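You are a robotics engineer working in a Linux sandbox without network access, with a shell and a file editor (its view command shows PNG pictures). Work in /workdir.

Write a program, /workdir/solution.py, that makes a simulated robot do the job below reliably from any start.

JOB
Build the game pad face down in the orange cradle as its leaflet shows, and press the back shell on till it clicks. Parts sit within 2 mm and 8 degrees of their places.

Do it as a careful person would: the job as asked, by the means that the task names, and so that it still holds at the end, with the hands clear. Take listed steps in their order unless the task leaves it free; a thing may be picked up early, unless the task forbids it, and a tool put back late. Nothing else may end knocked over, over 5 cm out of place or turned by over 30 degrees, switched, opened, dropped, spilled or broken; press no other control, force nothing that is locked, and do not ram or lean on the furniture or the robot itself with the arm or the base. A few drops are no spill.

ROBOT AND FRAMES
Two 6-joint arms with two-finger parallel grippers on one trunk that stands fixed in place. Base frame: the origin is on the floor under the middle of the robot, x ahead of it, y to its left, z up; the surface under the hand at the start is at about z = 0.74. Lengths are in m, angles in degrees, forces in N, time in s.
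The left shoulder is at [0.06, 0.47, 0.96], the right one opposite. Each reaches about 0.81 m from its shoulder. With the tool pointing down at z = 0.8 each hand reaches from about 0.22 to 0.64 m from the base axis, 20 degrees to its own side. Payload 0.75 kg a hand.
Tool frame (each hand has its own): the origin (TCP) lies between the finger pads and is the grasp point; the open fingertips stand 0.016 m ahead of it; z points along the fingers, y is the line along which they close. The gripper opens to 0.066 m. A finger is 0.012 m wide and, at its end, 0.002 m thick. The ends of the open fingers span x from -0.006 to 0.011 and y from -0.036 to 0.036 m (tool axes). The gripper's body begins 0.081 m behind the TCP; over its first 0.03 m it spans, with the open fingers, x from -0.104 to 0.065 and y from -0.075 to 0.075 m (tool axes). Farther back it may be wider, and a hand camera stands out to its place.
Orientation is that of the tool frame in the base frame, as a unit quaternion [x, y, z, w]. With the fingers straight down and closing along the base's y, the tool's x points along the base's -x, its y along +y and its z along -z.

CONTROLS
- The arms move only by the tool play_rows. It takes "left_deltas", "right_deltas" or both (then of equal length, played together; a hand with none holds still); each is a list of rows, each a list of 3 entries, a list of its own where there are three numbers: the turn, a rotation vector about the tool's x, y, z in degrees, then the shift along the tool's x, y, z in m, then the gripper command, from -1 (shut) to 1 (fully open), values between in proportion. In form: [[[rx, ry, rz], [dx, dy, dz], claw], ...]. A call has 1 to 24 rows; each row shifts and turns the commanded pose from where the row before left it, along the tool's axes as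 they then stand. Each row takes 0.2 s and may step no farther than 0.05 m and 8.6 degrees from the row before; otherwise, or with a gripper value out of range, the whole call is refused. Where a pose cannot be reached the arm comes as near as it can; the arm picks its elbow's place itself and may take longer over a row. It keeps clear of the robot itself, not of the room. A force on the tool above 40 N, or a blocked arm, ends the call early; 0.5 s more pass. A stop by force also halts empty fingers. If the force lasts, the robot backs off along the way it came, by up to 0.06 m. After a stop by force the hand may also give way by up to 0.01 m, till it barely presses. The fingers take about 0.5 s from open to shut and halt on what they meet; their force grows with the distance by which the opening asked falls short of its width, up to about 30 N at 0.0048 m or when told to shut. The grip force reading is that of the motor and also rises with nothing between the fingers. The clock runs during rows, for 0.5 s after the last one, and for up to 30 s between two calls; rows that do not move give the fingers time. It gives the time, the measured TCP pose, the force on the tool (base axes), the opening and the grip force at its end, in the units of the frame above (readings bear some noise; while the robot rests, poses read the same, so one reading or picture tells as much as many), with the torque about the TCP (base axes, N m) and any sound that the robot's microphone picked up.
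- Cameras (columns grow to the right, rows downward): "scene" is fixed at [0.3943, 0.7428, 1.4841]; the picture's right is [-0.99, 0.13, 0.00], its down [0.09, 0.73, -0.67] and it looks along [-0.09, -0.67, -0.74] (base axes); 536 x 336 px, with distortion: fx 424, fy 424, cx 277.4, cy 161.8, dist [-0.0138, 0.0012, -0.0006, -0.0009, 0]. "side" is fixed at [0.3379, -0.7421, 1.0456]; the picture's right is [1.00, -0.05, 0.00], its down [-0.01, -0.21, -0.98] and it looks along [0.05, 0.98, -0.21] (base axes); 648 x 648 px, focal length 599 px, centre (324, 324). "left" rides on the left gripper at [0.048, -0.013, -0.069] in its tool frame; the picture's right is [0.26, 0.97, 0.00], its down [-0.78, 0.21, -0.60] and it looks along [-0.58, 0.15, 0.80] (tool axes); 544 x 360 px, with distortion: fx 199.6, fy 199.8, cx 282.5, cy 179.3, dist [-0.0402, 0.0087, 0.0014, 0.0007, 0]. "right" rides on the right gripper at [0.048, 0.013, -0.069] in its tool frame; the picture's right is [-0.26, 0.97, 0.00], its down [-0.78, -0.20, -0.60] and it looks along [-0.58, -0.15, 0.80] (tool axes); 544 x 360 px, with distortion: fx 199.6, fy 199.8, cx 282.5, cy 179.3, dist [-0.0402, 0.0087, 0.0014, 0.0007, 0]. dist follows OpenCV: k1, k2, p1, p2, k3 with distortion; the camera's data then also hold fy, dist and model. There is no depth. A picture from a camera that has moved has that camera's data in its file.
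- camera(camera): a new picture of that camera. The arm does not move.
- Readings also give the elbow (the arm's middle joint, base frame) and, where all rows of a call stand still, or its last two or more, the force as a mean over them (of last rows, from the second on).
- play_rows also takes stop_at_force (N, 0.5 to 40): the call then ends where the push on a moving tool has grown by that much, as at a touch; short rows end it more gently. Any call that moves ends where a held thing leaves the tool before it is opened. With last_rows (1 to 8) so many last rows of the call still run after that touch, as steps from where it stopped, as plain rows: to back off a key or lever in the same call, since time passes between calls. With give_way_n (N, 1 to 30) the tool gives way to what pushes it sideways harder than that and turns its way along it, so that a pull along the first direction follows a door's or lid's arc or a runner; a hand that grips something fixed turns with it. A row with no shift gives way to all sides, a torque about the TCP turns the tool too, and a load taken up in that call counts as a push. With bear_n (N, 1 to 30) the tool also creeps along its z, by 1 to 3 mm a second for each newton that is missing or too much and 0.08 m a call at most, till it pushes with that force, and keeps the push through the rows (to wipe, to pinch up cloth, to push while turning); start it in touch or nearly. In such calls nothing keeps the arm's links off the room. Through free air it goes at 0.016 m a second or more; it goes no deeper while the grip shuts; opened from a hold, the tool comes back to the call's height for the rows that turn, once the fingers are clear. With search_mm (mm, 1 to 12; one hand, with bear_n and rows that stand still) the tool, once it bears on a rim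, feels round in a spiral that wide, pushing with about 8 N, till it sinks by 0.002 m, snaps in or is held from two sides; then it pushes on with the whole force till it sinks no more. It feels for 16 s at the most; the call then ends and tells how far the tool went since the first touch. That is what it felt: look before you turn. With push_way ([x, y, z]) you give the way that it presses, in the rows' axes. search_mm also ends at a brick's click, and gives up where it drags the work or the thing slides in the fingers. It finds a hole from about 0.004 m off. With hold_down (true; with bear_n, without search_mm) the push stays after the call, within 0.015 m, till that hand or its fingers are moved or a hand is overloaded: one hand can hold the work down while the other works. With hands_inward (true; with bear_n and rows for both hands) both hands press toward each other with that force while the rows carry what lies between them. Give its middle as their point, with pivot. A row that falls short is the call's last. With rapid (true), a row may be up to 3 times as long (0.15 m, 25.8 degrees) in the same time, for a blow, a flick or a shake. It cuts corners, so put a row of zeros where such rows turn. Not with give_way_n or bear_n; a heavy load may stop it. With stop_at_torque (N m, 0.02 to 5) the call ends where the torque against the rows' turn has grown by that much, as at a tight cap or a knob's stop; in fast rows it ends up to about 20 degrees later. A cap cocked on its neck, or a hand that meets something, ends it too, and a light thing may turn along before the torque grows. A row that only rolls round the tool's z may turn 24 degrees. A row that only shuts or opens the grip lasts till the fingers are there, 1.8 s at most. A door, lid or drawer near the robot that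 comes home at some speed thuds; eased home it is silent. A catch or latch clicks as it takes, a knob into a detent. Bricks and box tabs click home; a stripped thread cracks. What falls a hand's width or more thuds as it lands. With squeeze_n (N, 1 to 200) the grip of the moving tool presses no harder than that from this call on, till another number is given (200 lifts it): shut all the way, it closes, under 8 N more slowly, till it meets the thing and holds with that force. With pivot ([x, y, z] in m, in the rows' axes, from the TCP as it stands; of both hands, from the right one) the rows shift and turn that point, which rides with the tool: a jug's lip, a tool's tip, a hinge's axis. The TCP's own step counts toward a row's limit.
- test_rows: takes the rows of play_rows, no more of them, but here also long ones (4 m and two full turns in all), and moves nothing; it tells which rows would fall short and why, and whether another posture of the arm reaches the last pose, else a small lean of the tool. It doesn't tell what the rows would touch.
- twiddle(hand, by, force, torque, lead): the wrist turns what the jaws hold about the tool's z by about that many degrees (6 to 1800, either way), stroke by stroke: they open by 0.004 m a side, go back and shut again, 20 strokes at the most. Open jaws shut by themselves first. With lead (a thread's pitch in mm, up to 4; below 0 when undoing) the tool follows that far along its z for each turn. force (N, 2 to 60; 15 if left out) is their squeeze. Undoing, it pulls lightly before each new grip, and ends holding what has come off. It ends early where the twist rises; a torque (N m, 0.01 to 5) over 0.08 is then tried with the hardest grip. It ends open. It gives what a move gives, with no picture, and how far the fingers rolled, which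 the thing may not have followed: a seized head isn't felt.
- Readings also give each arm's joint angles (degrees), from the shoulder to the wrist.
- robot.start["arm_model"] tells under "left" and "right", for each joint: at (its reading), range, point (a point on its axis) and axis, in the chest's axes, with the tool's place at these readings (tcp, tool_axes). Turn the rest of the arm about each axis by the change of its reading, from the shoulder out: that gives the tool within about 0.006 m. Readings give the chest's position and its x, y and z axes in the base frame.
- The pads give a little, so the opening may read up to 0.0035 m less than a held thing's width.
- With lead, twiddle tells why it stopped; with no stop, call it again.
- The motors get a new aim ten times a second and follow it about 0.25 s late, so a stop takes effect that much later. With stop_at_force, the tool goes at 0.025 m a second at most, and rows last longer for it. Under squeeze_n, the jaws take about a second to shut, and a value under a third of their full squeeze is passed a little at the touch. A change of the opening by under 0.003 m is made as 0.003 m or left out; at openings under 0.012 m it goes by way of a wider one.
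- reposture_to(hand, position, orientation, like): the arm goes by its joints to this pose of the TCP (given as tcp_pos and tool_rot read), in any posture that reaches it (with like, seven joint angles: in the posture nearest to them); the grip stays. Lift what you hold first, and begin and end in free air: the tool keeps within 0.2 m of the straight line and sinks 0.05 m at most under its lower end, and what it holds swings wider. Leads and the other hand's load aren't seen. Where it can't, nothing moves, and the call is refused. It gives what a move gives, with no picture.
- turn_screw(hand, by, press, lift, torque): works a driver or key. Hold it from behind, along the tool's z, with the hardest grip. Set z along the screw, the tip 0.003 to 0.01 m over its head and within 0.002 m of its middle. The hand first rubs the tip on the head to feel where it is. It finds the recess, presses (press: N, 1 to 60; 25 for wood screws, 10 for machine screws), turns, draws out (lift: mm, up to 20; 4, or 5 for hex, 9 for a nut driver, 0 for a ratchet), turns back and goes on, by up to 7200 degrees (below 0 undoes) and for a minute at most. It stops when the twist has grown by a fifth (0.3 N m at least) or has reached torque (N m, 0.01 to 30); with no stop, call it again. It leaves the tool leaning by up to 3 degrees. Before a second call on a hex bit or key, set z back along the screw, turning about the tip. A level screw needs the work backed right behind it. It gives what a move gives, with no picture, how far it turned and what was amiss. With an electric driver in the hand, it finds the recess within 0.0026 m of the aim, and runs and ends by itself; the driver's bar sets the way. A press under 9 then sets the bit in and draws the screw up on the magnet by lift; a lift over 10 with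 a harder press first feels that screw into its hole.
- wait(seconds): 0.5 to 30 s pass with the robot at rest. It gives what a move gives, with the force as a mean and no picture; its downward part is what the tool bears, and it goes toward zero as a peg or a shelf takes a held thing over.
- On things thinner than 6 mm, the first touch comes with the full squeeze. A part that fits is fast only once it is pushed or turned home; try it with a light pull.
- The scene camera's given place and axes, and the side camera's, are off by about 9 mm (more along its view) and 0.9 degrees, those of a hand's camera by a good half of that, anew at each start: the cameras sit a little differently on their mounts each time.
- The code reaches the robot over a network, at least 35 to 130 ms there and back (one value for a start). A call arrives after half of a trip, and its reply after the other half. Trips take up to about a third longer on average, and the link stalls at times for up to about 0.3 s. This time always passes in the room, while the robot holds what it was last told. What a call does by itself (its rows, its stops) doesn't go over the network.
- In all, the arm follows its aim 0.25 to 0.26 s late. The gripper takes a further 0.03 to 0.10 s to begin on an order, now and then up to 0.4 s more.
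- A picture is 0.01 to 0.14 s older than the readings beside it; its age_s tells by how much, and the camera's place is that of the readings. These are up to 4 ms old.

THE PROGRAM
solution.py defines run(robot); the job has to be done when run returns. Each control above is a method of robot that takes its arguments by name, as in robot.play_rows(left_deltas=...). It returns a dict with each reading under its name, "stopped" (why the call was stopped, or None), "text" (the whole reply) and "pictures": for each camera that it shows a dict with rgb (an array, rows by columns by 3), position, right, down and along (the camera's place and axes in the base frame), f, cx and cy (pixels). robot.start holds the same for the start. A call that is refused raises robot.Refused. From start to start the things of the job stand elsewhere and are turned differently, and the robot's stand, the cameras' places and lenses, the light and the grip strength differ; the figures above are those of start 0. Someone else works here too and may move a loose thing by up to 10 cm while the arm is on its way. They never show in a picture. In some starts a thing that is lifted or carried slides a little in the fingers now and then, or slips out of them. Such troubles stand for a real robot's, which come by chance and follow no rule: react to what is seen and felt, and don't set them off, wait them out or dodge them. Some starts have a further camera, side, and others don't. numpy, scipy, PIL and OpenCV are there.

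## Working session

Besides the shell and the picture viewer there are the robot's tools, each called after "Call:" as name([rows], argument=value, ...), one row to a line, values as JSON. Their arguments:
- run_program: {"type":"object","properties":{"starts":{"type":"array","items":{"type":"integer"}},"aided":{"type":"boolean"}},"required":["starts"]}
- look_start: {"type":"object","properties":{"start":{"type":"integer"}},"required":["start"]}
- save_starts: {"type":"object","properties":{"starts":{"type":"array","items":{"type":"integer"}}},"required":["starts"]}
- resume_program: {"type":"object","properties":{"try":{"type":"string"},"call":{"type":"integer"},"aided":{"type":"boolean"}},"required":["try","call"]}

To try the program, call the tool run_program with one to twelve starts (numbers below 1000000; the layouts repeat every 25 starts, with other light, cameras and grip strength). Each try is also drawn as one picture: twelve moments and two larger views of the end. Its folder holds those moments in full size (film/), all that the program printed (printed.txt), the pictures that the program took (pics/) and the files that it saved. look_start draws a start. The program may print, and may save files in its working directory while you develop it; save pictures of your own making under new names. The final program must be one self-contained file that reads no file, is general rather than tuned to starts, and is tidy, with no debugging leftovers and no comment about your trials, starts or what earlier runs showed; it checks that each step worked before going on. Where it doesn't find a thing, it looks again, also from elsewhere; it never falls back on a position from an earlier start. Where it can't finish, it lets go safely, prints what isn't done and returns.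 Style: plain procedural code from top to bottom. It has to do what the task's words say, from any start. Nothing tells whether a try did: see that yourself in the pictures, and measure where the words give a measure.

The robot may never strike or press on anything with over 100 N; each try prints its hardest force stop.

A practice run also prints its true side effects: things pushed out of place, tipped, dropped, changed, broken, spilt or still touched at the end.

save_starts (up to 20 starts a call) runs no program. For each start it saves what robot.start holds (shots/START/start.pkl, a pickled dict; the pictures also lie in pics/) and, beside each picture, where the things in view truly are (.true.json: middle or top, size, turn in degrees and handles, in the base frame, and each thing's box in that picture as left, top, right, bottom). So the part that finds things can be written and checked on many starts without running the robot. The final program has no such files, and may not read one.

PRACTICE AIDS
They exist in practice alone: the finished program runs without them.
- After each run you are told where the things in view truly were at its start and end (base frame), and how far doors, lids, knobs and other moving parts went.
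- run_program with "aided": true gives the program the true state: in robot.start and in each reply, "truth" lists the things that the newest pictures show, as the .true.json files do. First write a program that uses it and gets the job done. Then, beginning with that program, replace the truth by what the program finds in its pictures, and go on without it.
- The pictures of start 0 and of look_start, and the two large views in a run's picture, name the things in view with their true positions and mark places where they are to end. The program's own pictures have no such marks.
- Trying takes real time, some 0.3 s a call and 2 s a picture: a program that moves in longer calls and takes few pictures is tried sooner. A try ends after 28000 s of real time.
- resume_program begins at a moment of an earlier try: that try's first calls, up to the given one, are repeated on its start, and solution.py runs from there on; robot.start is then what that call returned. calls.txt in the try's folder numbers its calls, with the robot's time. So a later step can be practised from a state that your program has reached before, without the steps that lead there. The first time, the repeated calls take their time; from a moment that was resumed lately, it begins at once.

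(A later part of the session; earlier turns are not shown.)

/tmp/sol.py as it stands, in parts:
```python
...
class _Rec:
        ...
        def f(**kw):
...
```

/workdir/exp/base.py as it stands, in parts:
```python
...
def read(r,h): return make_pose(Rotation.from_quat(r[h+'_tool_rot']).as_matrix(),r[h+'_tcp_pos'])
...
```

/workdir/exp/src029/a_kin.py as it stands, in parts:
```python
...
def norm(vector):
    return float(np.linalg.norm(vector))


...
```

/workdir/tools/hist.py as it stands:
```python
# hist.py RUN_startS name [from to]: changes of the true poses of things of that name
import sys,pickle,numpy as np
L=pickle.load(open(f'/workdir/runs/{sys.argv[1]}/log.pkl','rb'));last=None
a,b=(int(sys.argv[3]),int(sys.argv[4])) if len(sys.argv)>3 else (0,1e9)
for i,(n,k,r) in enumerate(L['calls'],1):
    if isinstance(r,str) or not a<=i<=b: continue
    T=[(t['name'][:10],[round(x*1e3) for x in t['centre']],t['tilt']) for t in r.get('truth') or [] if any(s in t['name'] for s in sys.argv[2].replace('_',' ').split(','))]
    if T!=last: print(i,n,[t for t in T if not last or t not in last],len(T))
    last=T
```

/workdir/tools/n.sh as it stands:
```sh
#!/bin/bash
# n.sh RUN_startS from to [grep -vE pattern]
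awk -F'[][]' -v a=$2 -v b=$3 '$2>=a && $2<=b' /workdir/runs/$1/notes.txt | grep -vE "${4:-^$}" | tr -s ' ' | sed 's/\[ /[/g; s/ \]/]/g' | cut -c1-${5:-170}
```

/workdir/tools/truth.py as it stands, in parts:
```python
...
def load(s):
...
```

```bash
cd /workdir && export OMP_NUM_THREADS=1 OPENBLAS_NUM_THREADS=1; python tools/hist.py 029_start401 pad_button,front_shell,menu_key,direction_key 276 290 | cut -c1-330; python tools/call.py 029_start401 281 283 | cut -c1-400; cat src/c_models.py
```

```text
276 camera [('front shel', [463, -65, 763], 0), ('direction ', [463, -109, 755], 0), ('pad button', [473, -10, 755], 0), ('pad button', [473, -30, 755], 0), ('pad button', [452, -10, 755], 0), ('pad button', [456, -29, 788], 3), ('menu key', [452, -74, 755], 0), ('menu key', [452, -55, 755], 0)] 8
277 play_rows [('pad button', [452, -30, 772], 3)] 8
278 camera [('pad button', [452, -29, 772], 3)] 8
279 play_rows [('pad button', [454, -32, 770], 0)] 8
280 play_rows [('pad button', [452, -31, 766], 1)] 8
281 play_rows [('direction ', [463, -110, 755], 0), ('pad button', [452, -30, 768], 0)] 8
282 play_rows [('pad button', [472, -10, 755], 0), ('pad button', [472, -30, 755], 0), ('pad button', [454, 4, 764], 47), ('pad button', [452, -30, 763], 0), ('menu key', [451, -74, 755], 0), ('menu key', [451, -55, 755], 0)] 8
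283 play_rows [('pad button', [472, -31, 755], 0), ('pad button', [453, 7, 761], 81), ('pad button', [452, -31, 761], 0), ('menu key', [452, -75, 755], 0), ('menu key', [451, -56, 755], 0)] 8
284 play_rows [('pad button', [453, -30, 755], 0)] 8
281 play_rows {'right_deltas': 2} right_tcp_pos: [0.4492, -0.034, 0.7854] | right_contact_force: [-2.8, -4.1, -0.2] | right_gripper_width: 0.0138 | right_joint angles: [51.1, 56.4, 0.0, 51.9, -8.9, 67.3, -126.0] | right joints allow a turn about the tool's z of: [300.0, -50.0]
283 play_rows {'right_deltas': 1} right_tcp_pos: [0.449, -0.0349, 0.7788] | right_contact_force: [-3.5, -5.1, 1.1] | right_gripper_width: 0.0138 | right_joint angles: [51.1, 57.1, 0.0, 51.9, -9.1, 67.0, -125.8] | right joints allow a turn about the tool's z of: [300.0, -50.0]

# ---------------------------------------------------------------- the game pad, its cradle and the fingers

PAINT = {"mat": (96, 135, 116), "vague": (30, 30, 30), "finger": (30, 32, 30), "navy": (72, 80, 108),
         "cradle": (205, 125, 62), "steel": (170, 170, 170), "black": (58, 57, 60), "charcoal": (78, 78, 84),
         "yellow": (220, 185, 70), "orange": (225, 125, 55), "teal": (50, 155, 150), "purple": (130, 70, 175),
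         "white": (215, 213, 205), "grey": (145, 145, 150), "lime": (120, 190, 118), "pink": (222, 140, 160),
         "green": (55, 140, 85)}
BUTTON_COLOURS = ("orange", "teal", "white", "purple")
BUTTON_HOLES = ((-55, 10), (-35, 10), (-55, -10), (-35, -10))
FINGERTIP = np.array([4.9, 0, 16.46]) * MM


def pin(x, y, boss, boss_top, width, waist, top):
    levels = [(circle(size, x, y, 12), z) for size, z in ((width, boss_top), (width, waist), (0.54 * width, top))]
    return slab("navy", circle(boss, x, y, 16), 3, boss_top) + loft("navy", levels)


def front_shell_faces(ring_colours):
    inside = rounded(159.1, 49.1, 8.4)
    round_holes = [circle(12, x, y) for x, y in BUTTON_HOLES]
    menu_holes = [box(12.45, 6.05, x, -11) for x in (-9.5, 9.5)]
    cross_holes = [cross(26.7, 9.7, 45)]
    faces = (slab("navy", rounded(168, 58.1, 12.9), 0, 14, [inside])
             + slab("navy", rounded(162.2, 52.3, 10), 14, 16.6, [inside])
             + slab("navy", inside, 0, 3, round_holes + menu_holes + cross_holes)
             + slab("navy", rounded(38, 38, 1.5, -45), 3, 8.9, round_holes)
             + slab("navy", rounded(38, 12, 1.5, 0, -11), 3, 8.9, menu_holes)
             + slab("navy", rounded(32, 32, 1.5, 45), 3, 8.9, cross_holes))
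    for colour, (x, y), hole in zip(ring_colours, BUTTON_HOLES, round_holes):
        faces += slab(colour, circle(17.7, x, y), 8.9, 9.1, [hole])
    for x, y in ((45, 19), (45, -19), (-45, 19), (-45, -19), (12, 3), (-12, 3)):
        faces += pin(x, y, 5.6, 11.5, 3.15, 12.3, 16.1)
    return faces + pin(72, 6, 8, 16.1, 4, 21, 23) + pin(-72, 6, 8, 16.1, 4, 21, 23)


def guide(length, width, x, y, outward):
    """A block of the cradle with its inner top edge cut away."""
    foot, (dx, dy) = box(length, width, x, y), 2.5 * np.array(outward)
    top = box(length - abs(dx), width - abs(dy), x + dx / 2, y + dy / 2)
    return loft("cradle", [(foot, 5), (foot, 14.3), (top, 17.4)])


def cradle_faces():
    faces = slab("cradle", rounded(200, 84, 6), 0, 5)
    for end in (-1, 1):
        faces += slab("cradle", box(18, 58, 75 * end), 5, 11) + slab("cradle", box(6, 6.6, 0, 25.6 * end), 5, 11)
        faces += guide(7, 28, 88 * end, 0, (end, 0))
        for side in (-1, 1):
            faces += slab("steel", circle(5.6, 93.1 * end, 34 * side, 16), 5, 6.2)
            faces += guide(16, 7, 64.1 * end, 33 * side, (0, side))
    return faces


def key_faces(colour, stem, flange, stem_length, height):
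    return slab(colour, stem, 0, stem_length) + slab(colour, flange, stem_length, height)


def button_faces(colour):
    """Glare makes the white button look wider than the others."""
    glare = 0.4 * (colour == "white")
    return key_faces(colour, circle(11.1 + glare), circle(15.2 + glare), 12.4, 14.4)


def pad_faces(colour, length, width, holes, domes):
    faces = slab(colour, rounded(length, width, 3), 0, 2, [circle(3.7, x, y, 12) for x, y in holes])
    for x, y in domes:
        faces += loft(colour, [(circle(11.4, x, y, 16), 2), (circle(5.8, x, y, 16), 3.95)])
        faces += slab("black", circle(4.8, x, y, 12), 3.95, 4.1)
    return faces


def board_faces():
    return (slab("green", rounded(153, 43, 5), 0, 1.8, [circle(4.65, x, 6, 16) for x in (-72, 72)])
            + slab("white", box(27.8, 13.8, 0, 11), 1.8, 10.8) + slab("steel", circle(20, 38, -6), 1.8, 6.7)
            + slab("black", box(20, 5.6, -36, -8), 1.8, 5))


def back_shell_faces():
    outline = rounded(168, 58, 12.8)
    return loft("charcoal", [(outline, 0), (outline, 16), (rounded(167.6, 57.6, 12.8), 16.8)])


def finger_levels(opening, side):
    """Cross sections of one finger in the tool's frame, from its root to its tip."""
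    sections = ((-68, -26, 24, 7, 27), (-51, -23, 30, 6, 25), (-40, -19.5, 28, 5.3, 21), (-30, -15.5, 20, 4.4, 18),
                (-20, -13.04, 17.12, 3.49, 14.1), (16.46, 0, 9.87, -0.06, 1.69))
    return [(box(front - rear, thick, (front + rear) / 2, side * (opening / MM / 2 + gap + thick / 2)), z)
            for z, rear, front, gap, thick in sections]


def finger_mesh(opening):
    faces = []
    for side in (1, -1):
        levels = finger_levels(opening, side)
        faces += loft("finger", levels[-2:]) + loft("vague", levels[:-1])
    return make_mesh(faces)


# Lengths in mm. bite: how far the fingertips pass the point gripped; floor: the lowest they may come, over the
# part's foot; play: how well it is lined up over its guides. Heights over the seat: it meets the guides at gate,
# surely is in them below inside, is released at let_go and is never aimed under lowest. squeeze: the grip in N.
KINDS = {
    "cradle": {},
    "shell": dict(bite=4, floor=3, play=1.0, gate=6.4, inside=3.5, let_go=0.8, lowest=-1.2, squeeze=25),
    "key": dict(bite=3.5, floor=5, play=0.5, gate=12.4, inside=9.6, let_go=7.7, lowest=6.8, squeeze=30),
    "pad": dict(bite=2.5, floor=-1.5, play=0.7, gate=4.6, inside=2.8, let_go=1.5, lowest=-0.5, squeeze=10),
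    "board": dict(bite=3, floor=3.5, play=0.7, gate=6.9, inside=3.5, let_go=1, lowest=-1, squeeze=20),
    "lid": dict(bite=4, floor=4, play=0.5, gate=2.6, inside=1.9, let_go=1.3, lowest=-0.7, squeeze=25),
}


def make_part(name, kind, faces, turns, seat, grips):
    """turns: how many turns about z look alike; grips: (x, y, z, turn of the hand, width)."""
    mesh = make_mesh(faces)
    return SimpleNamespace(name=name, kind=kind, mesh=mesh, paint=faces[0][0], size=np.ptp(mesh.start, axis=0),
                           turns=turns, seat=shift(*np.array(seat) * MM), grips=grips, pose=None, parent=None,
                           sure=False, touched=False, upset=False, done=False, tries=0, missed=[], hints=[], **KINDS[kind])


def make_parts():
    """The cradle, then the parts in the order of the leaflet."""
    across = [(x, 0, 9, turn, 58) for turn in (0, 180) for x in (0, -20, 20, -38, 38)]
    pins = (0, 19), (0, -19)
    sides = [(0, y, 1, 90, 38) for y in (0, -6, 6, -10, 10)] + [(x, 0, 1, 0, 46) for x in (0, -8, 8)]
    menu_key = key_faces("yellow", box(11.4, 5.2), box(15, 9.4), 11.4, 13.8)
    return [
        make_part("cradle", "cradle", cradle_faces(), 2, (0, 0, 0), []),
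        make_part("front shell", "shell", front_shell_faces(["steel"] * 4), 1, (0, 0, 11), across),
        *[make_part(name, "key", menu_key, 2, (x, -11, -2.5), [(0, 0, 12.6, 0, 9.4), (0, 0, 12.6, 90, 15)])
          for name, x in (("first menu key", -9.5), ("second menu key", 9.5))],
        make_part("direction key", "key", key_faces("black", cross(25.3, 8.3), circle(30, corners=32), 12.4, 14.6),
                  4, (45, 0, -3.5), [(0, 0, 13.5, turn, 30) for turn in range(0, 90, 15)]),
        *[make_part(colour + " button", "key", button_faces(colour), 24, (0, 0, -3.3), [(0, 0, 13.4, 0, 15)])
          for colour in BUTTON_COLOURS],
        make_part("menu contact pad", "pad", pad_faces("pink", 36, 26, ((12, 8), (-12, 8)), ((9.5, -6), (-9.5, -6))),
                  1, (0, -5, 11.5), [(0, y, 1, turn, 36) for y in (6.5, 3, 0, -4) for turn in (90, 270)]
                  + [(x, 0, 1, turn, 26) for x in (0, -7, 7) for turn in (0, 180)]),
        make_part("direction contact pad", "pad", pad_faces("grey", 38, 46, pins, circle(2, corners=4) * (10, 9.5)),
                  2, (45, 0, 11.5), sides),
        make_part("button contact pad", "pad", pad_faces("lime", 38, 46, pins, box(20, 20)), 2, (-45, 0, 11.5), sides),
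        make_part("circuit board", "board", board_faces(), 1, (0, 0, 16.1),
                  [(0, 11, 7, turn, 27.8 if turn % 180 else 13.8) for turn in range(0, 360, 90)]),
        make_part("back shell", "lid", back_shell_faces(), 2, (0, 0, 14), across[:5]),
    ]
```

```bash
cd /workdir && export OMP_NUM_THREADS=1 OPENBLAS_NUM_THREADS=1; cat > tools/jumps2.py <<'E'
import sys,pickle,glob,numpy as np,re
from multiprocessing import Pool
def one(f):
    L=pickle.load(open(f,'rb'));prev=None;out=[];N=open(f.replace('log.pkl','notes.txt')).read().split('\n')
    for i,(n,k,r) in enumerate(L['calls'],1):
        if isinstance(r,str) or not r.get('truth'): continue
        T=[t for t in r['truth'] if t['name'] in('pad button','menu key','direction key')]
        if prev and len(T)==len(prev)==7:
            for j,(a,b) in enumerate(zip(prev,T)):
                if abs(a['centre'][2]-.755)<.0007 and a['tilt']<3 and np.linalg.norm(np.subtract(a['centre'],b['centre']))>.004 and any(t['name']=='front shell' and abs(t['centre'][0]-a['centre'][0])<.015 and abs(t['centre'][1]-a['centre'][1])<.06 for t in r['truth']):
                    out.append(f"{f.split('/')[3]} {i} {j} {a['name']} {(np.subtract(b['centre'],a['centre'])*1e3).round().tolist()} {b['tilt']} "+re.sub(r'\s+',' ',' | '.join(x for x in N if x.startswith(f'[{i}]')))[:170])
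        prev=T
    return out
with Pool(8) as p:
    for o in p.map(one,sorted(sum([glob.glob(f'/workdir/runs/{r}_*/log.pkl') for r in sys.argv[1:]],[]))):
        for l in o[:3]: print(l)
E
nproc; ls runs | cut -c1-3 | uniq -c | tr '\n' ' '; python tools/jumps2.py 01? 020 021 024 027 028 029
```

```text
1
      1 003       1 004       1 005       1 006       1 007       1 008       2 009       1 010       1 011       1 012       2 013       2 014       1 015       4 016       6 017       1 018       8 019      12 020      12 021       1 022       8 023      12 024       1 025       8 026      12 027      12 028      12 029 016_start7 172 1 pad button [0.0, 0.0, 5.0] 7 [172] nudge [-0.03 -1.07 0.13 0.25 1.45 -0.29] miss [ 1.39 0.44 -0.2 ]
016_start7 177 0 direction key [0.0, -1.0, 5.0] 9 [177] nudge [ 0. -0.88 0.09 0.06 1.18 -0.05] miss [1.52 0.28 0.64]
016_start7 177 1 pad button [0.0, 0.0, 7.0] 9 [177] nudge [ 0. -0.88 0.09 0.06 1.18 -0.05] miss [1.52 0.28 0.64]
017_start1 226 5 menu key [0.0, 1.0, 6.0] 4 [226] nudge [-0. -1. 0.2 -0.4 0.76 0.46] miss [ 0.41 1.09 -1.73]
017_start1 226 6 menu key [0.0, 1.0, 5.0] 4 [226] nudge [-0. -1. 0.2 -0.4 0.76 0.46] miss [ 0.41 1.09 -1.73]
017_start1 234 5 menu key [1.0, 0.0, 6.0] 4 [234] nudge [-0. -0.78 0.13 -0.25 0.63 0.31] miss [ 0.42 -0.24 0.01]
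017_start10 307 6 menu key [-1.0, 0.0, 4.0] 5 [307] nudge [-0. -1.07 -0.12 -0.06 1.19 0.09] miss [-0.72 0.38 -0.58]
017_start5 152 6 menu key [1.0, 0.0, 9.0] 8 [152] nudge [ 0. -0.95 0.01 -0.34 0.84 0.54] miss [ 0.87 -0.88 1.02]
017_start5 264 5 menu key [0.0, 1.0, 4.0] 3 [264] nudge [ 0. -0.56 -0.02 -0.06 0.58 0.08] miss [-0.68 1.02 -0.74]
017_start5 264 6 menu key [0.0, 1.0, 4.0] 3 [264] nudge [ 0. -0.56 -0.02 -0.06 0.58 0.08] miss [-0.68 1.02 -0.74]
020_start118 227 2 pad button [1.0, 0.0, 10.0] 14 
024_start207 233 2 pad button [3.0, -18.0, 6.0] 180 
027_start318 228 2 pad button [0.0, 3.0, 8.0] 44 
029_start401 282 3 pad button [2.0, 14.0, 9.0] 47 [282] nudge [-0.01 0.46 -0.04 -0.16 -0.32 0.14] miss [-0.7 0.05 -0.75] | [282] lower [-0.11 0.14 -0.09 -0.7 -0.15 9.16] [-4.0, -5.1, 0.5]
029_start408 113 5 menu key [0.0, -1.0, 10.0] 1 [113] nudge [-0. -1.11 -0.23 -0.01 1.33 0.02] miss [ 0.35 -1.03 -1.72]
```

```bash
cd /workdir && export OMP_NUM_THREADS=1 OPENBLAS_NUM_THREADS=1; for x in "020_start118 224 230" "024_start207 230 236" "027_start318 225 231"; do set -- $x; echo == $1; python tools/hist.py $1 pad_button,front_shell $2 $3 | cut -c1-250; bash tools/n.sh $1 $2 $3 zzz 150;  done; python - <<'E'
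import pickle
for d,c in (("020_start118",227),("024_start207",233),("027_start318",228)):
    L=pickle.load(open(f'/workdir/runs/{d}/log.pkl','rb'))
    for i in (c-1,c,c+1): print(d,i,L['calls'][i-1][0],str(L['calls'][i-1][1])[:150])
E
```

```text
== 020_start118
224 play_rows [('front shel', [463, -15, 763], 0), ('pad button', [472, 40, 755], 0), ('pad button', [473, 20, 755], 0), ('pad button', [453, 40, 755], 0), ('pad button', [453, 20, 766], 1)] 5
225 play_rows [('pad button', [472, 39, 755], 0), ('pad button', [472, 20, 755], 0), ('pad button', [452, 20, 764], 1)] 5
226 play_rows [('front shel', [462, -15, 763], 0), ('pad button', [453, 39, 755], 0), ('pad button', [452, 20, 762], 1)] 5
227 play_rows [('front shel', [463, -15, 763], 0), ('pad button', [473, 40, 755], 0), ('pad button', [473, 20, 765], 14), ('pad button', [453, 40, 755], 0), ('pad button', [453, 20, 755], 0)] 5
228 play_rows [('pad button', [473, 21, 755], 0)] 5
[224] nudge [0.05 0.53 0.02 -0.27 -0.59 0.28] miss [0.77 -0.27 1.2]
[224] lower [-0.1 0.23 0.09 -0.83 -0.15 11.1] [-2.7, -2.7, 1.3]
[225] nudge [0.01 0.33 -0.1 0.22 -0.1 0.03] miss [-0.41 -0.37 1.2]
[225] lower [0.01 -0.02 -0.03 0.18 0.54 9.3] [-1.3, -2.0, 1.2]
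[226] nudge [-0.01 0.42 -0.23 -0.02 -0.2 -0.03] miss [-0.46 -0.58 1.3]
[226] lower [0.19 -0.16 -0.02 0.14 0.78 7.61] [-4.2, -5.8, 1.6]
[228] nudge [0.06 -3.84 1.73 0.05 2.11 -0.06] miss [0.13 -1.21 0.07]
== 024_start207
230 play_rows [('front shel', [463, -165, 763], 0), ('pad button', [473, -110, 755], 0), ('pad button', [473, -130, 755], 0), ('pad button', [453, -109, 766], 1), ('pad button', [583, -205, 747], 0)] 5
231 play_rows [('pad button', [453, -110, 763], 1)] 5
232 play_rows [('pad button', [452, -110, 761], 1)] 5
233 play_rows [('pad button', [476, -148, 761], 180), ('pad button', [453, -110, 755], 0)] 5
[230] nudge [-0.04 0.33 0.37 0.14 -0.89 0.11] miss [-0.08 0.55 1.11]
[230] lower [-0.04 -0.08 -0.05 0.44 -0.43 11.01] [0.6, 0.3, 1.9]
[231] nudge [-0.01 0.23 0.17 -0.12 -0.39 0.04] miss [-0.1 0.36 0.39]
[231] lower [-0.04 -0.08 -0.04 0.34 -0.26 8.4] [-0.5, -0.7, -0.3]
[232] nudge [0. 0.14 0.08 -0.11 -0.19 0.03] miss [-0.33 0.04 0.11]
[232] lower [0.07 -0.1 -0.04 0.37 0.15 6.91] [-2.4, -2.2, 0.3]
[234] nudge [0.2 -2.49 -1.25 0.18 3.73 -0.35] miss [1.05 1.59 2.07]
== 027_start318
225 play_rows [('front shel', [463, -15, 763], 0), ('pad button', [473, 41, 755], 0), ('pad button', [473, 20, 755], 0), ('pad button', [454, 40, 755], 0), ('pad button', [454, 20, 767], 2)] 5
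226 play_rows [('pad button', [473, 40, 755], 0), ('pad button', [453, 40, 755], 0), ('pad button', [453, 20, 765], 1)] 5
227 play_rows [('pad button', [473, 41, 755], 0), ('pad button', [453, 20, 762], 1)] 5
228 play_rows [('pad button', [473, 40, 755], 0), ('pad button', [473, 23, 763], 44), ('pad button', [453, 20, 755], 0)] 5
[225] nudge [0.09 0.55 0.21 -0.18 -0.79 0.32] miss [0.86 -0.19 1.68]
[225] lower [-0.28 0.49 -0.25 -0.56 0.69 11.57] [0.7, -0.8, 0.5]
[226] nudge [0.12 0.58 -0.65 -0.1 0.59 -0.19] miss [-0.07 0.24 0.56]
[226] lower [-0.08 0.12 -0.18 -0.15 -0.23 9.13] [-4.3, -6.1, 1.1]
[227] nudge [-0.02 0.27 -0.1 -0. -0.07 -0.2] miss [-1.11 0.08 -0.51]
[227] lower [0.02 -0.19 -0.1 0.75 -0.84 6.29] [-3.5, -5.3, 0.8]
[229] nudge [0.21 -3.87 1.73 0.22 2.14 -0.23] miss [0.45 1.05 0.61]
020_start118 226 play_rows {'right_deltas': [[[0.13, -0.21, -0.05], [-0.0013, -0.0014, -0.0019], -1.0], [[0.01, -0.01, -0.03], [0.0004, -0.0, 0.003], -1.0]]}
020_start118 227 play_rows {'right_deltas': [[[0.0, 0.0, 0.0], [0.0, 0.0, 0.0], -0.4606060606060607]], 'squeeze_n': 200}
020_start118 228 play_rows {'right_deltas': [[[-0.02, -0.56, -0.26], [-0.0044, 0.0012, -0.0143], -0.4606060606060607], [[-0.0, -0.01, 0.01], [-0.0019, -0.0, -0.0112], -0.4606060
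024_start207 232 play_rows {'right_deltas': [[[0.2, -0.13, -0.04], [-0.001, -0.0006, -0.0007], -1.0]]}
024_start207 233 play_rows {'right_deltas': [[[0.0, 0.0, 0.0], [0.0, 0.0, 0.0], -0.4606060606060607]], 'squeeze_n': 200}
024_start207 234 play_rows {'right_deltas': [[[1.48, -1.26, -0.4], [-0.004, -0.005, -0.018], -0.4606060606060607], [[-0.01, -0.02, -0.06], [0.0002, -0.0001, -0.0114], -0.4606060
027_start318 227 play_rows {'right_deltas': [[[-0.15, -0.16, 0.44], [-0.0005, 0.0049, 0.0033], -1.0]]}
027_start318 228 play_rows {'right_deltas': [[[0.0, 0.0, 0.0], [0.0, 0.0, 0.0], -0.47272727272727266]], 'squeeze_n': 200}
027_start318 229 play_rows {'right_deltas': [[[0.55, 0.74, 0.01], [0.0049, -0.0047, -0.0138], -0.47272727272727266], [[0.0, -0.0, -0.0], [0.0022, -0.0002, -0.0112], -0.472727272
```

```bash
cd /workdir && export OMP_NUM_THREADS=1 OPENBLAS_NUM_THREADS=1; python tools/see.py 029_start401 /tmp/a.png 3 480 299:white:m70 311:white:m70 324:white:m70 305:white:rm90 317:white:rm90 332:white:rm90; cat exp/drops2.py; cat tools/dropsum.py; bash tools/n.sh 029_start401 304 308 zzz 150
```

```text
_feed_in = feed_in
_D = SimpleNamespace(dropped=set(), rng=None)
def feed_in(job, arm, part, seat):
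    if _D.rng is None: _D.rng = np.random.default_rng(int(job.robot.start["pictures"]["left"]["rgb"].sum()))
    if part.kind == "key" and part.name not in _D.dropped:
        _D.dropped.add(part.name)
        if _D.rng.random() < 0.6:
            target = shift(seat[0, 3] + _D.rng.uniform(-.02, .02), _D.rng.uniform(-.018, .018), seat[2, 3]) @ rot("z", yaw_of(seat))
            nudge(job, arm, tool_for(part, where(job.shell) @ seat, part.gate + 22))
            nudge(job, arm, tool_for(part, where(job.shell) @ target, part.gate + 28))
            take_readings(job, job.robot.play_rows(**{arm.hand + "_deltas": [[[0, 0, 0], [0, 0, 0], claw_for(arm.opening + 0.008)]]}))
            note("FORCED DROP", part.name, where(part)[:3, 3] * 1e3)
            play(job, arm, [arm.command])
            raise Dropped
    return _feed_in(job, arm, part, seat)
def assemble(job):
    while still_to_do(job):
        part = still_to_do(job)[0]
        if part.kind == "pad": return
        if not part.tries: checkpoint(job, part)
        part.tries += 1
        if part.tries > 10 or not search(job, part):
            note("GAVE UP", part.name); print("gave up", part.name)
            return
        advance(job, part)
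import re,glob,sys
for f in sorted(glob.glob(f'/workdir/runs/{sys.argv[1]}_*/notes.txt')):
    L=open(f).read().split('\n');cur=None;out=[]
    for l in L:
        m=re.match(r'\[(\d+)\] (.*)',l)
        if not m: continue
        c,t=m[1],m[2]
        if t.startswith('====='): cur=None
        if t.startswith('FORCED'):
            cur=[f"{c} {t[12:].split('[')[0]}"];out.append(cur)
        elif cur is not None:
            if t.startswith('LOST'): cur.append(t[t.find('TRUE'):] if 'TRUE' in t else '')
            elif t.startswith('plan'):
                s='p'+re.search(r'tilt (\d+)',t)[1]+'/'+str(int(float(re.search(r'cost ([\d.]+)',t)[1])))
                if not cur[-1].startswith('p'): cur.append(s)
                else: cur[-1]=s
            elif t.startswith('MOVED'): cur.append('M')
            elif t.startswith('FAILED'): cur.append('F'+c)
            elif t.startswith('closed'): cur.append('c')
            elif t.startswith('put down'): cur.append('D')
            elif t.startswith('at gate'): cur.append('g')
            elif t.startswith('RESULT'): cur.append(('shell' if 'front shell' in t else '')+('OK' if 'True' in t else 'no'))
            elif t.startswith(('GAVE','WEDGED','STILL','STOP')): cur.append(t[:7]+c)
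    for o in out: print(f.split('/')[3][4:],' '.join(o)[:260])
[304] nudge [-0.78 1.23 2.7 3.15 -4.68 -1.95] miss [0.81 -0.88 -1.41]
[305] track front shell s0.77 q0.35 n780 t0.02 d0.12 [0.25 -0.06 -0.01 -0.38 0.36 0.91]
[305] track white button s0.54 q0.34 n141 t0.01 d0.11 [-5.49 2.38 -0.25 -0.35 0.63 0.19]
[306] nudge [-0.19 5.36 -8.09 1.53 5.02 -0.63] miss [0.91 -0.16 5.42]
[307] nudge [0.12 0.93 -0.87 -0.18 0.33 0.19] miss [1.08 -0.07 5.31]
[307] FAILED PICK
[308] nudge [-0.52 -2.99 1.32 -0.21 1.99 -0.07] miss [-0.49 -0.18 1.4]
[308] plan white button right (0, 0, 13.4, 0, 15) lean 68 tilt 79 cost 34.79 spot (array([0.48, -0.19]), 100) q [49. 56. 57. 4. 51. 39.]
```

View /tmp/a.png

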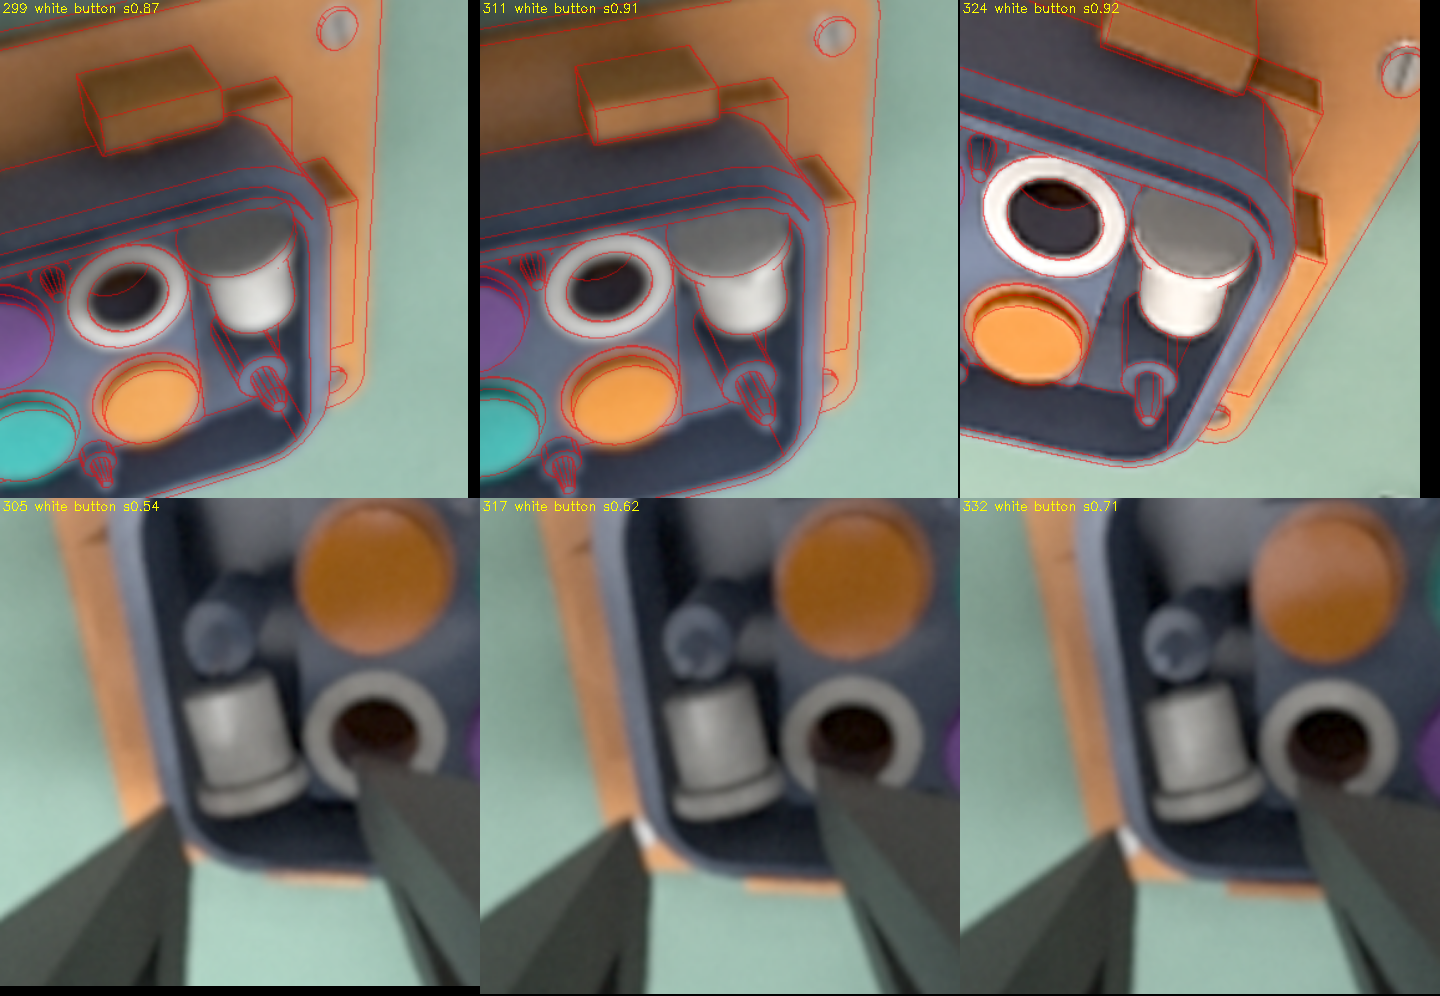

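```bash
cd /workdir && export OMP_NUM_THREADS=1 OPENBLAS_NUM_THREADS=1; grep -h closed runs/02[3-9]*/notes.txt | awk '$3<7' | cut -c1-80 | head -20; python - <<'E'
import pickle,collections
for d in ("029_start400","029_start402","029_start403","029_start404"):
    L=pickle.load(open(f'/workdir/runs/{d}/log.pkl','rb'))
    print(d,[min(r['left_gripper_width'],r['right_gripper_width']) for n,k,r in L['calls'][-8:] if 'left_gripper_width' in r])
E
grep -h closed runs/029*/notes.txt | awk '$5==15.00||$5==9.40||$5==30.00{printf "%.1f ", $5-$3}'; echo; python tools/dropsum.py 026
```

```text
[168] closed 4.60 of 5.20 force 32.10 [-0.3, -0.5, 1.9]
[149] closed 3.20 of 9.40 force 30.90 [4.3, 0.2, 0.5]
[492] closed 0.00 of 15.00 force 23.90 [-5.2, 4.9, 0.3]
[162] closed 0.00 of 15.00 force 23.60 [3.4, -4.4, -1.2]
[232] closed 0.00 of 15.00 force 25.20 [-1.6, -1.6, 1.3]
[252] closed 0.00 of 15.00 force 25.20 [3.4, -8.6, -1.3]
029_start400 [0.0, 0.0, 0.0, 0.0, 0.0, 0.0, 0.0]
029_start402 [0.0, 0.0, 0.0, 0.0, 0.0, 0.0, 0.0]
029_start403 [0.0, 0.0, 0.0, 0.0, 0.0, 0.0, 0.0]
029_start404 [0.0, 0.0, 0.0, 0.0, 0.0, 0.0, 0.0]
1.1 0.9 1.0 1.2 1.2 1.2 1.2 1.2 1.1 1.1 0.8 1.3 1.3 1.3 1.3 0.9 1.0 1.0 1.0 1.5 1.2 1.2 1.8 1.2 1.0 0.9 1.0 0.9 1.1 1.6 1.2 1.2 1.2 1.2 1.0 1.0 1.0 1.2 1.3 1.3 1.3 1.3 1.3 1.0 0.9 0.9 1.1 1.3 1.3 1.3 1.3 1.0 1.0 0.9 1.0 1.3 1.3 1.3 1.0 1.3 1.0 1.0 0.9 1.1 0.7 0.9 0.9 0.9 1.3 1.0 1.0 1.2 1.1 1.1 1.1 1.1 0.9 0.9 0.8 0.8 0.9 0.9 0.8 1.4 1.1 1.1 1.2 1.1 1.0 1.0 1.0 1.0 1.6 1.3 1.3 1.2 1.3 0.9 0.9 1.1 1.3 1.3 1.3 1.3 1.3 1.3 
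start201 59 first menu key  TRUE [457, -46, 764] y18 t72 p73/3 c g OK
start201 140 second menu key  TRUE [452, -56, 755] y90 t0 p177/42 c D p180/20 c D p80/6 c g OK
start201 260 direction key  TRUE [462, -110, 765] y-91 t25 p24/0 c g g g g D p0/0 c g OK
start201 406 teal button  TRUE [473, -10, 755] y-32 t0 p3/1 c TRUE [451, -29, 761] y-29 t0 no shellno p1/0 c g shellOK no p79/7 M p77/6 M p129/16 M p53/1 M p172/19 M p144/17 M p144/18 M p136/18 M GAVE UP534
start205 58 first menu key  TRUE [496, 12, 763] y109 t53 no p46/32 F80 p49/29 F96 p49/26 STOP st109 F109 p51/31 F122 p47/17 F138 p33/5 c F150 p66/48 F161 p64/36 F171 p63/39 M GAVE UP174
start206 74 first menu key  TRUE [455, -47, 767] y90 t0 p14/0 M p14/0 c g OK
start206 132 second menu key  TRUE [467, -63, 761] y-91 t0 p2/0 F150 p4/4 c g OK
start206 304 white button  TRUE [451, 4, 764] y-108 t113 p116/39 F323 p110/44 F370 p112/43 F379 p112/43 M p108/29 M p107/24 c D STILL S419 p80/4 STOP No427 STOP No430 p80/6 STOP No434 STOP No437 p80/8 STOP No443 STOP No446 p80/9 STOP No450 STOP No453 p80/11 STOP No457 
start207 75 first menu key  TRUE [456, -156, 764] y81 t67 p61/3 c g OK
start207 150 second menu key  TRUE [458, -184, 763] y-67 t104 p103/32 F170 p11/1 F181 p93/33 F196 p96/36 F209 p91/32 F225 p89/31 F237 p96/37 F247 p96/37 F263 GAVE UP264
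start210 85 second menu key  TRUE [452, 45, 755] y-90 t0 no p81/22 c F107 p87/38 c F131 p82/10 F142 p81/13 c D p0/0 c g OK
start210 273 orange button  TRUE [471, 94, 765] y-9 t105 p104/18 F291 p18/16 F303 p18/6 M p102/20 c D p80/6 c D p0/0 c g OK
start210 443 white button  TRUE [457, 79, 768] y-4 t0 OK p4/0 c STOP st467 TRUE [454, 82, 768] y-14 t0 OK p4/0 c F493 p5/0 F503 OK p5/0 c g OK
start212 123 direction key  TRUE [445, 7, 773] y-100 t157 no p13/0 F144 p5/0 c F163 OK p2/2 c g g g g D no p3/3 M p24/3 M p20/6 F277 p7/6 M p20/18 F308 p10/11 F339 p1/25 F358 p6/22 F391 GAVE UP394
start213 58 first menu key  TRUE [480, 49, 758] y175 t80 p84/24 F87 p81/38 F105 p82/49 F125 p79/41 F139 p85/48 F151 p83/55 F166 p83/51 F185 p85/51 F197 p83/59 F218 GAVE UP219
start215 86 second menu key  TRUE [528, -18, 761] y170 t0 p1/6 c g OK
start215 165 direction key  TRUE [504, -52, 767] y-90 t0 p1/0 c g OK
start215 265 teal button  TRUE [523, 40, 755] y102 t0 p78/34 F290 p78/33 M p82/36 F304 p82/35 F317 p85/44 M p106/16 M p85/38 STOP st340 F340 p82/39 F358 p82/37 F375 p82/34 F385 STOP st386 GAVE UP386
```

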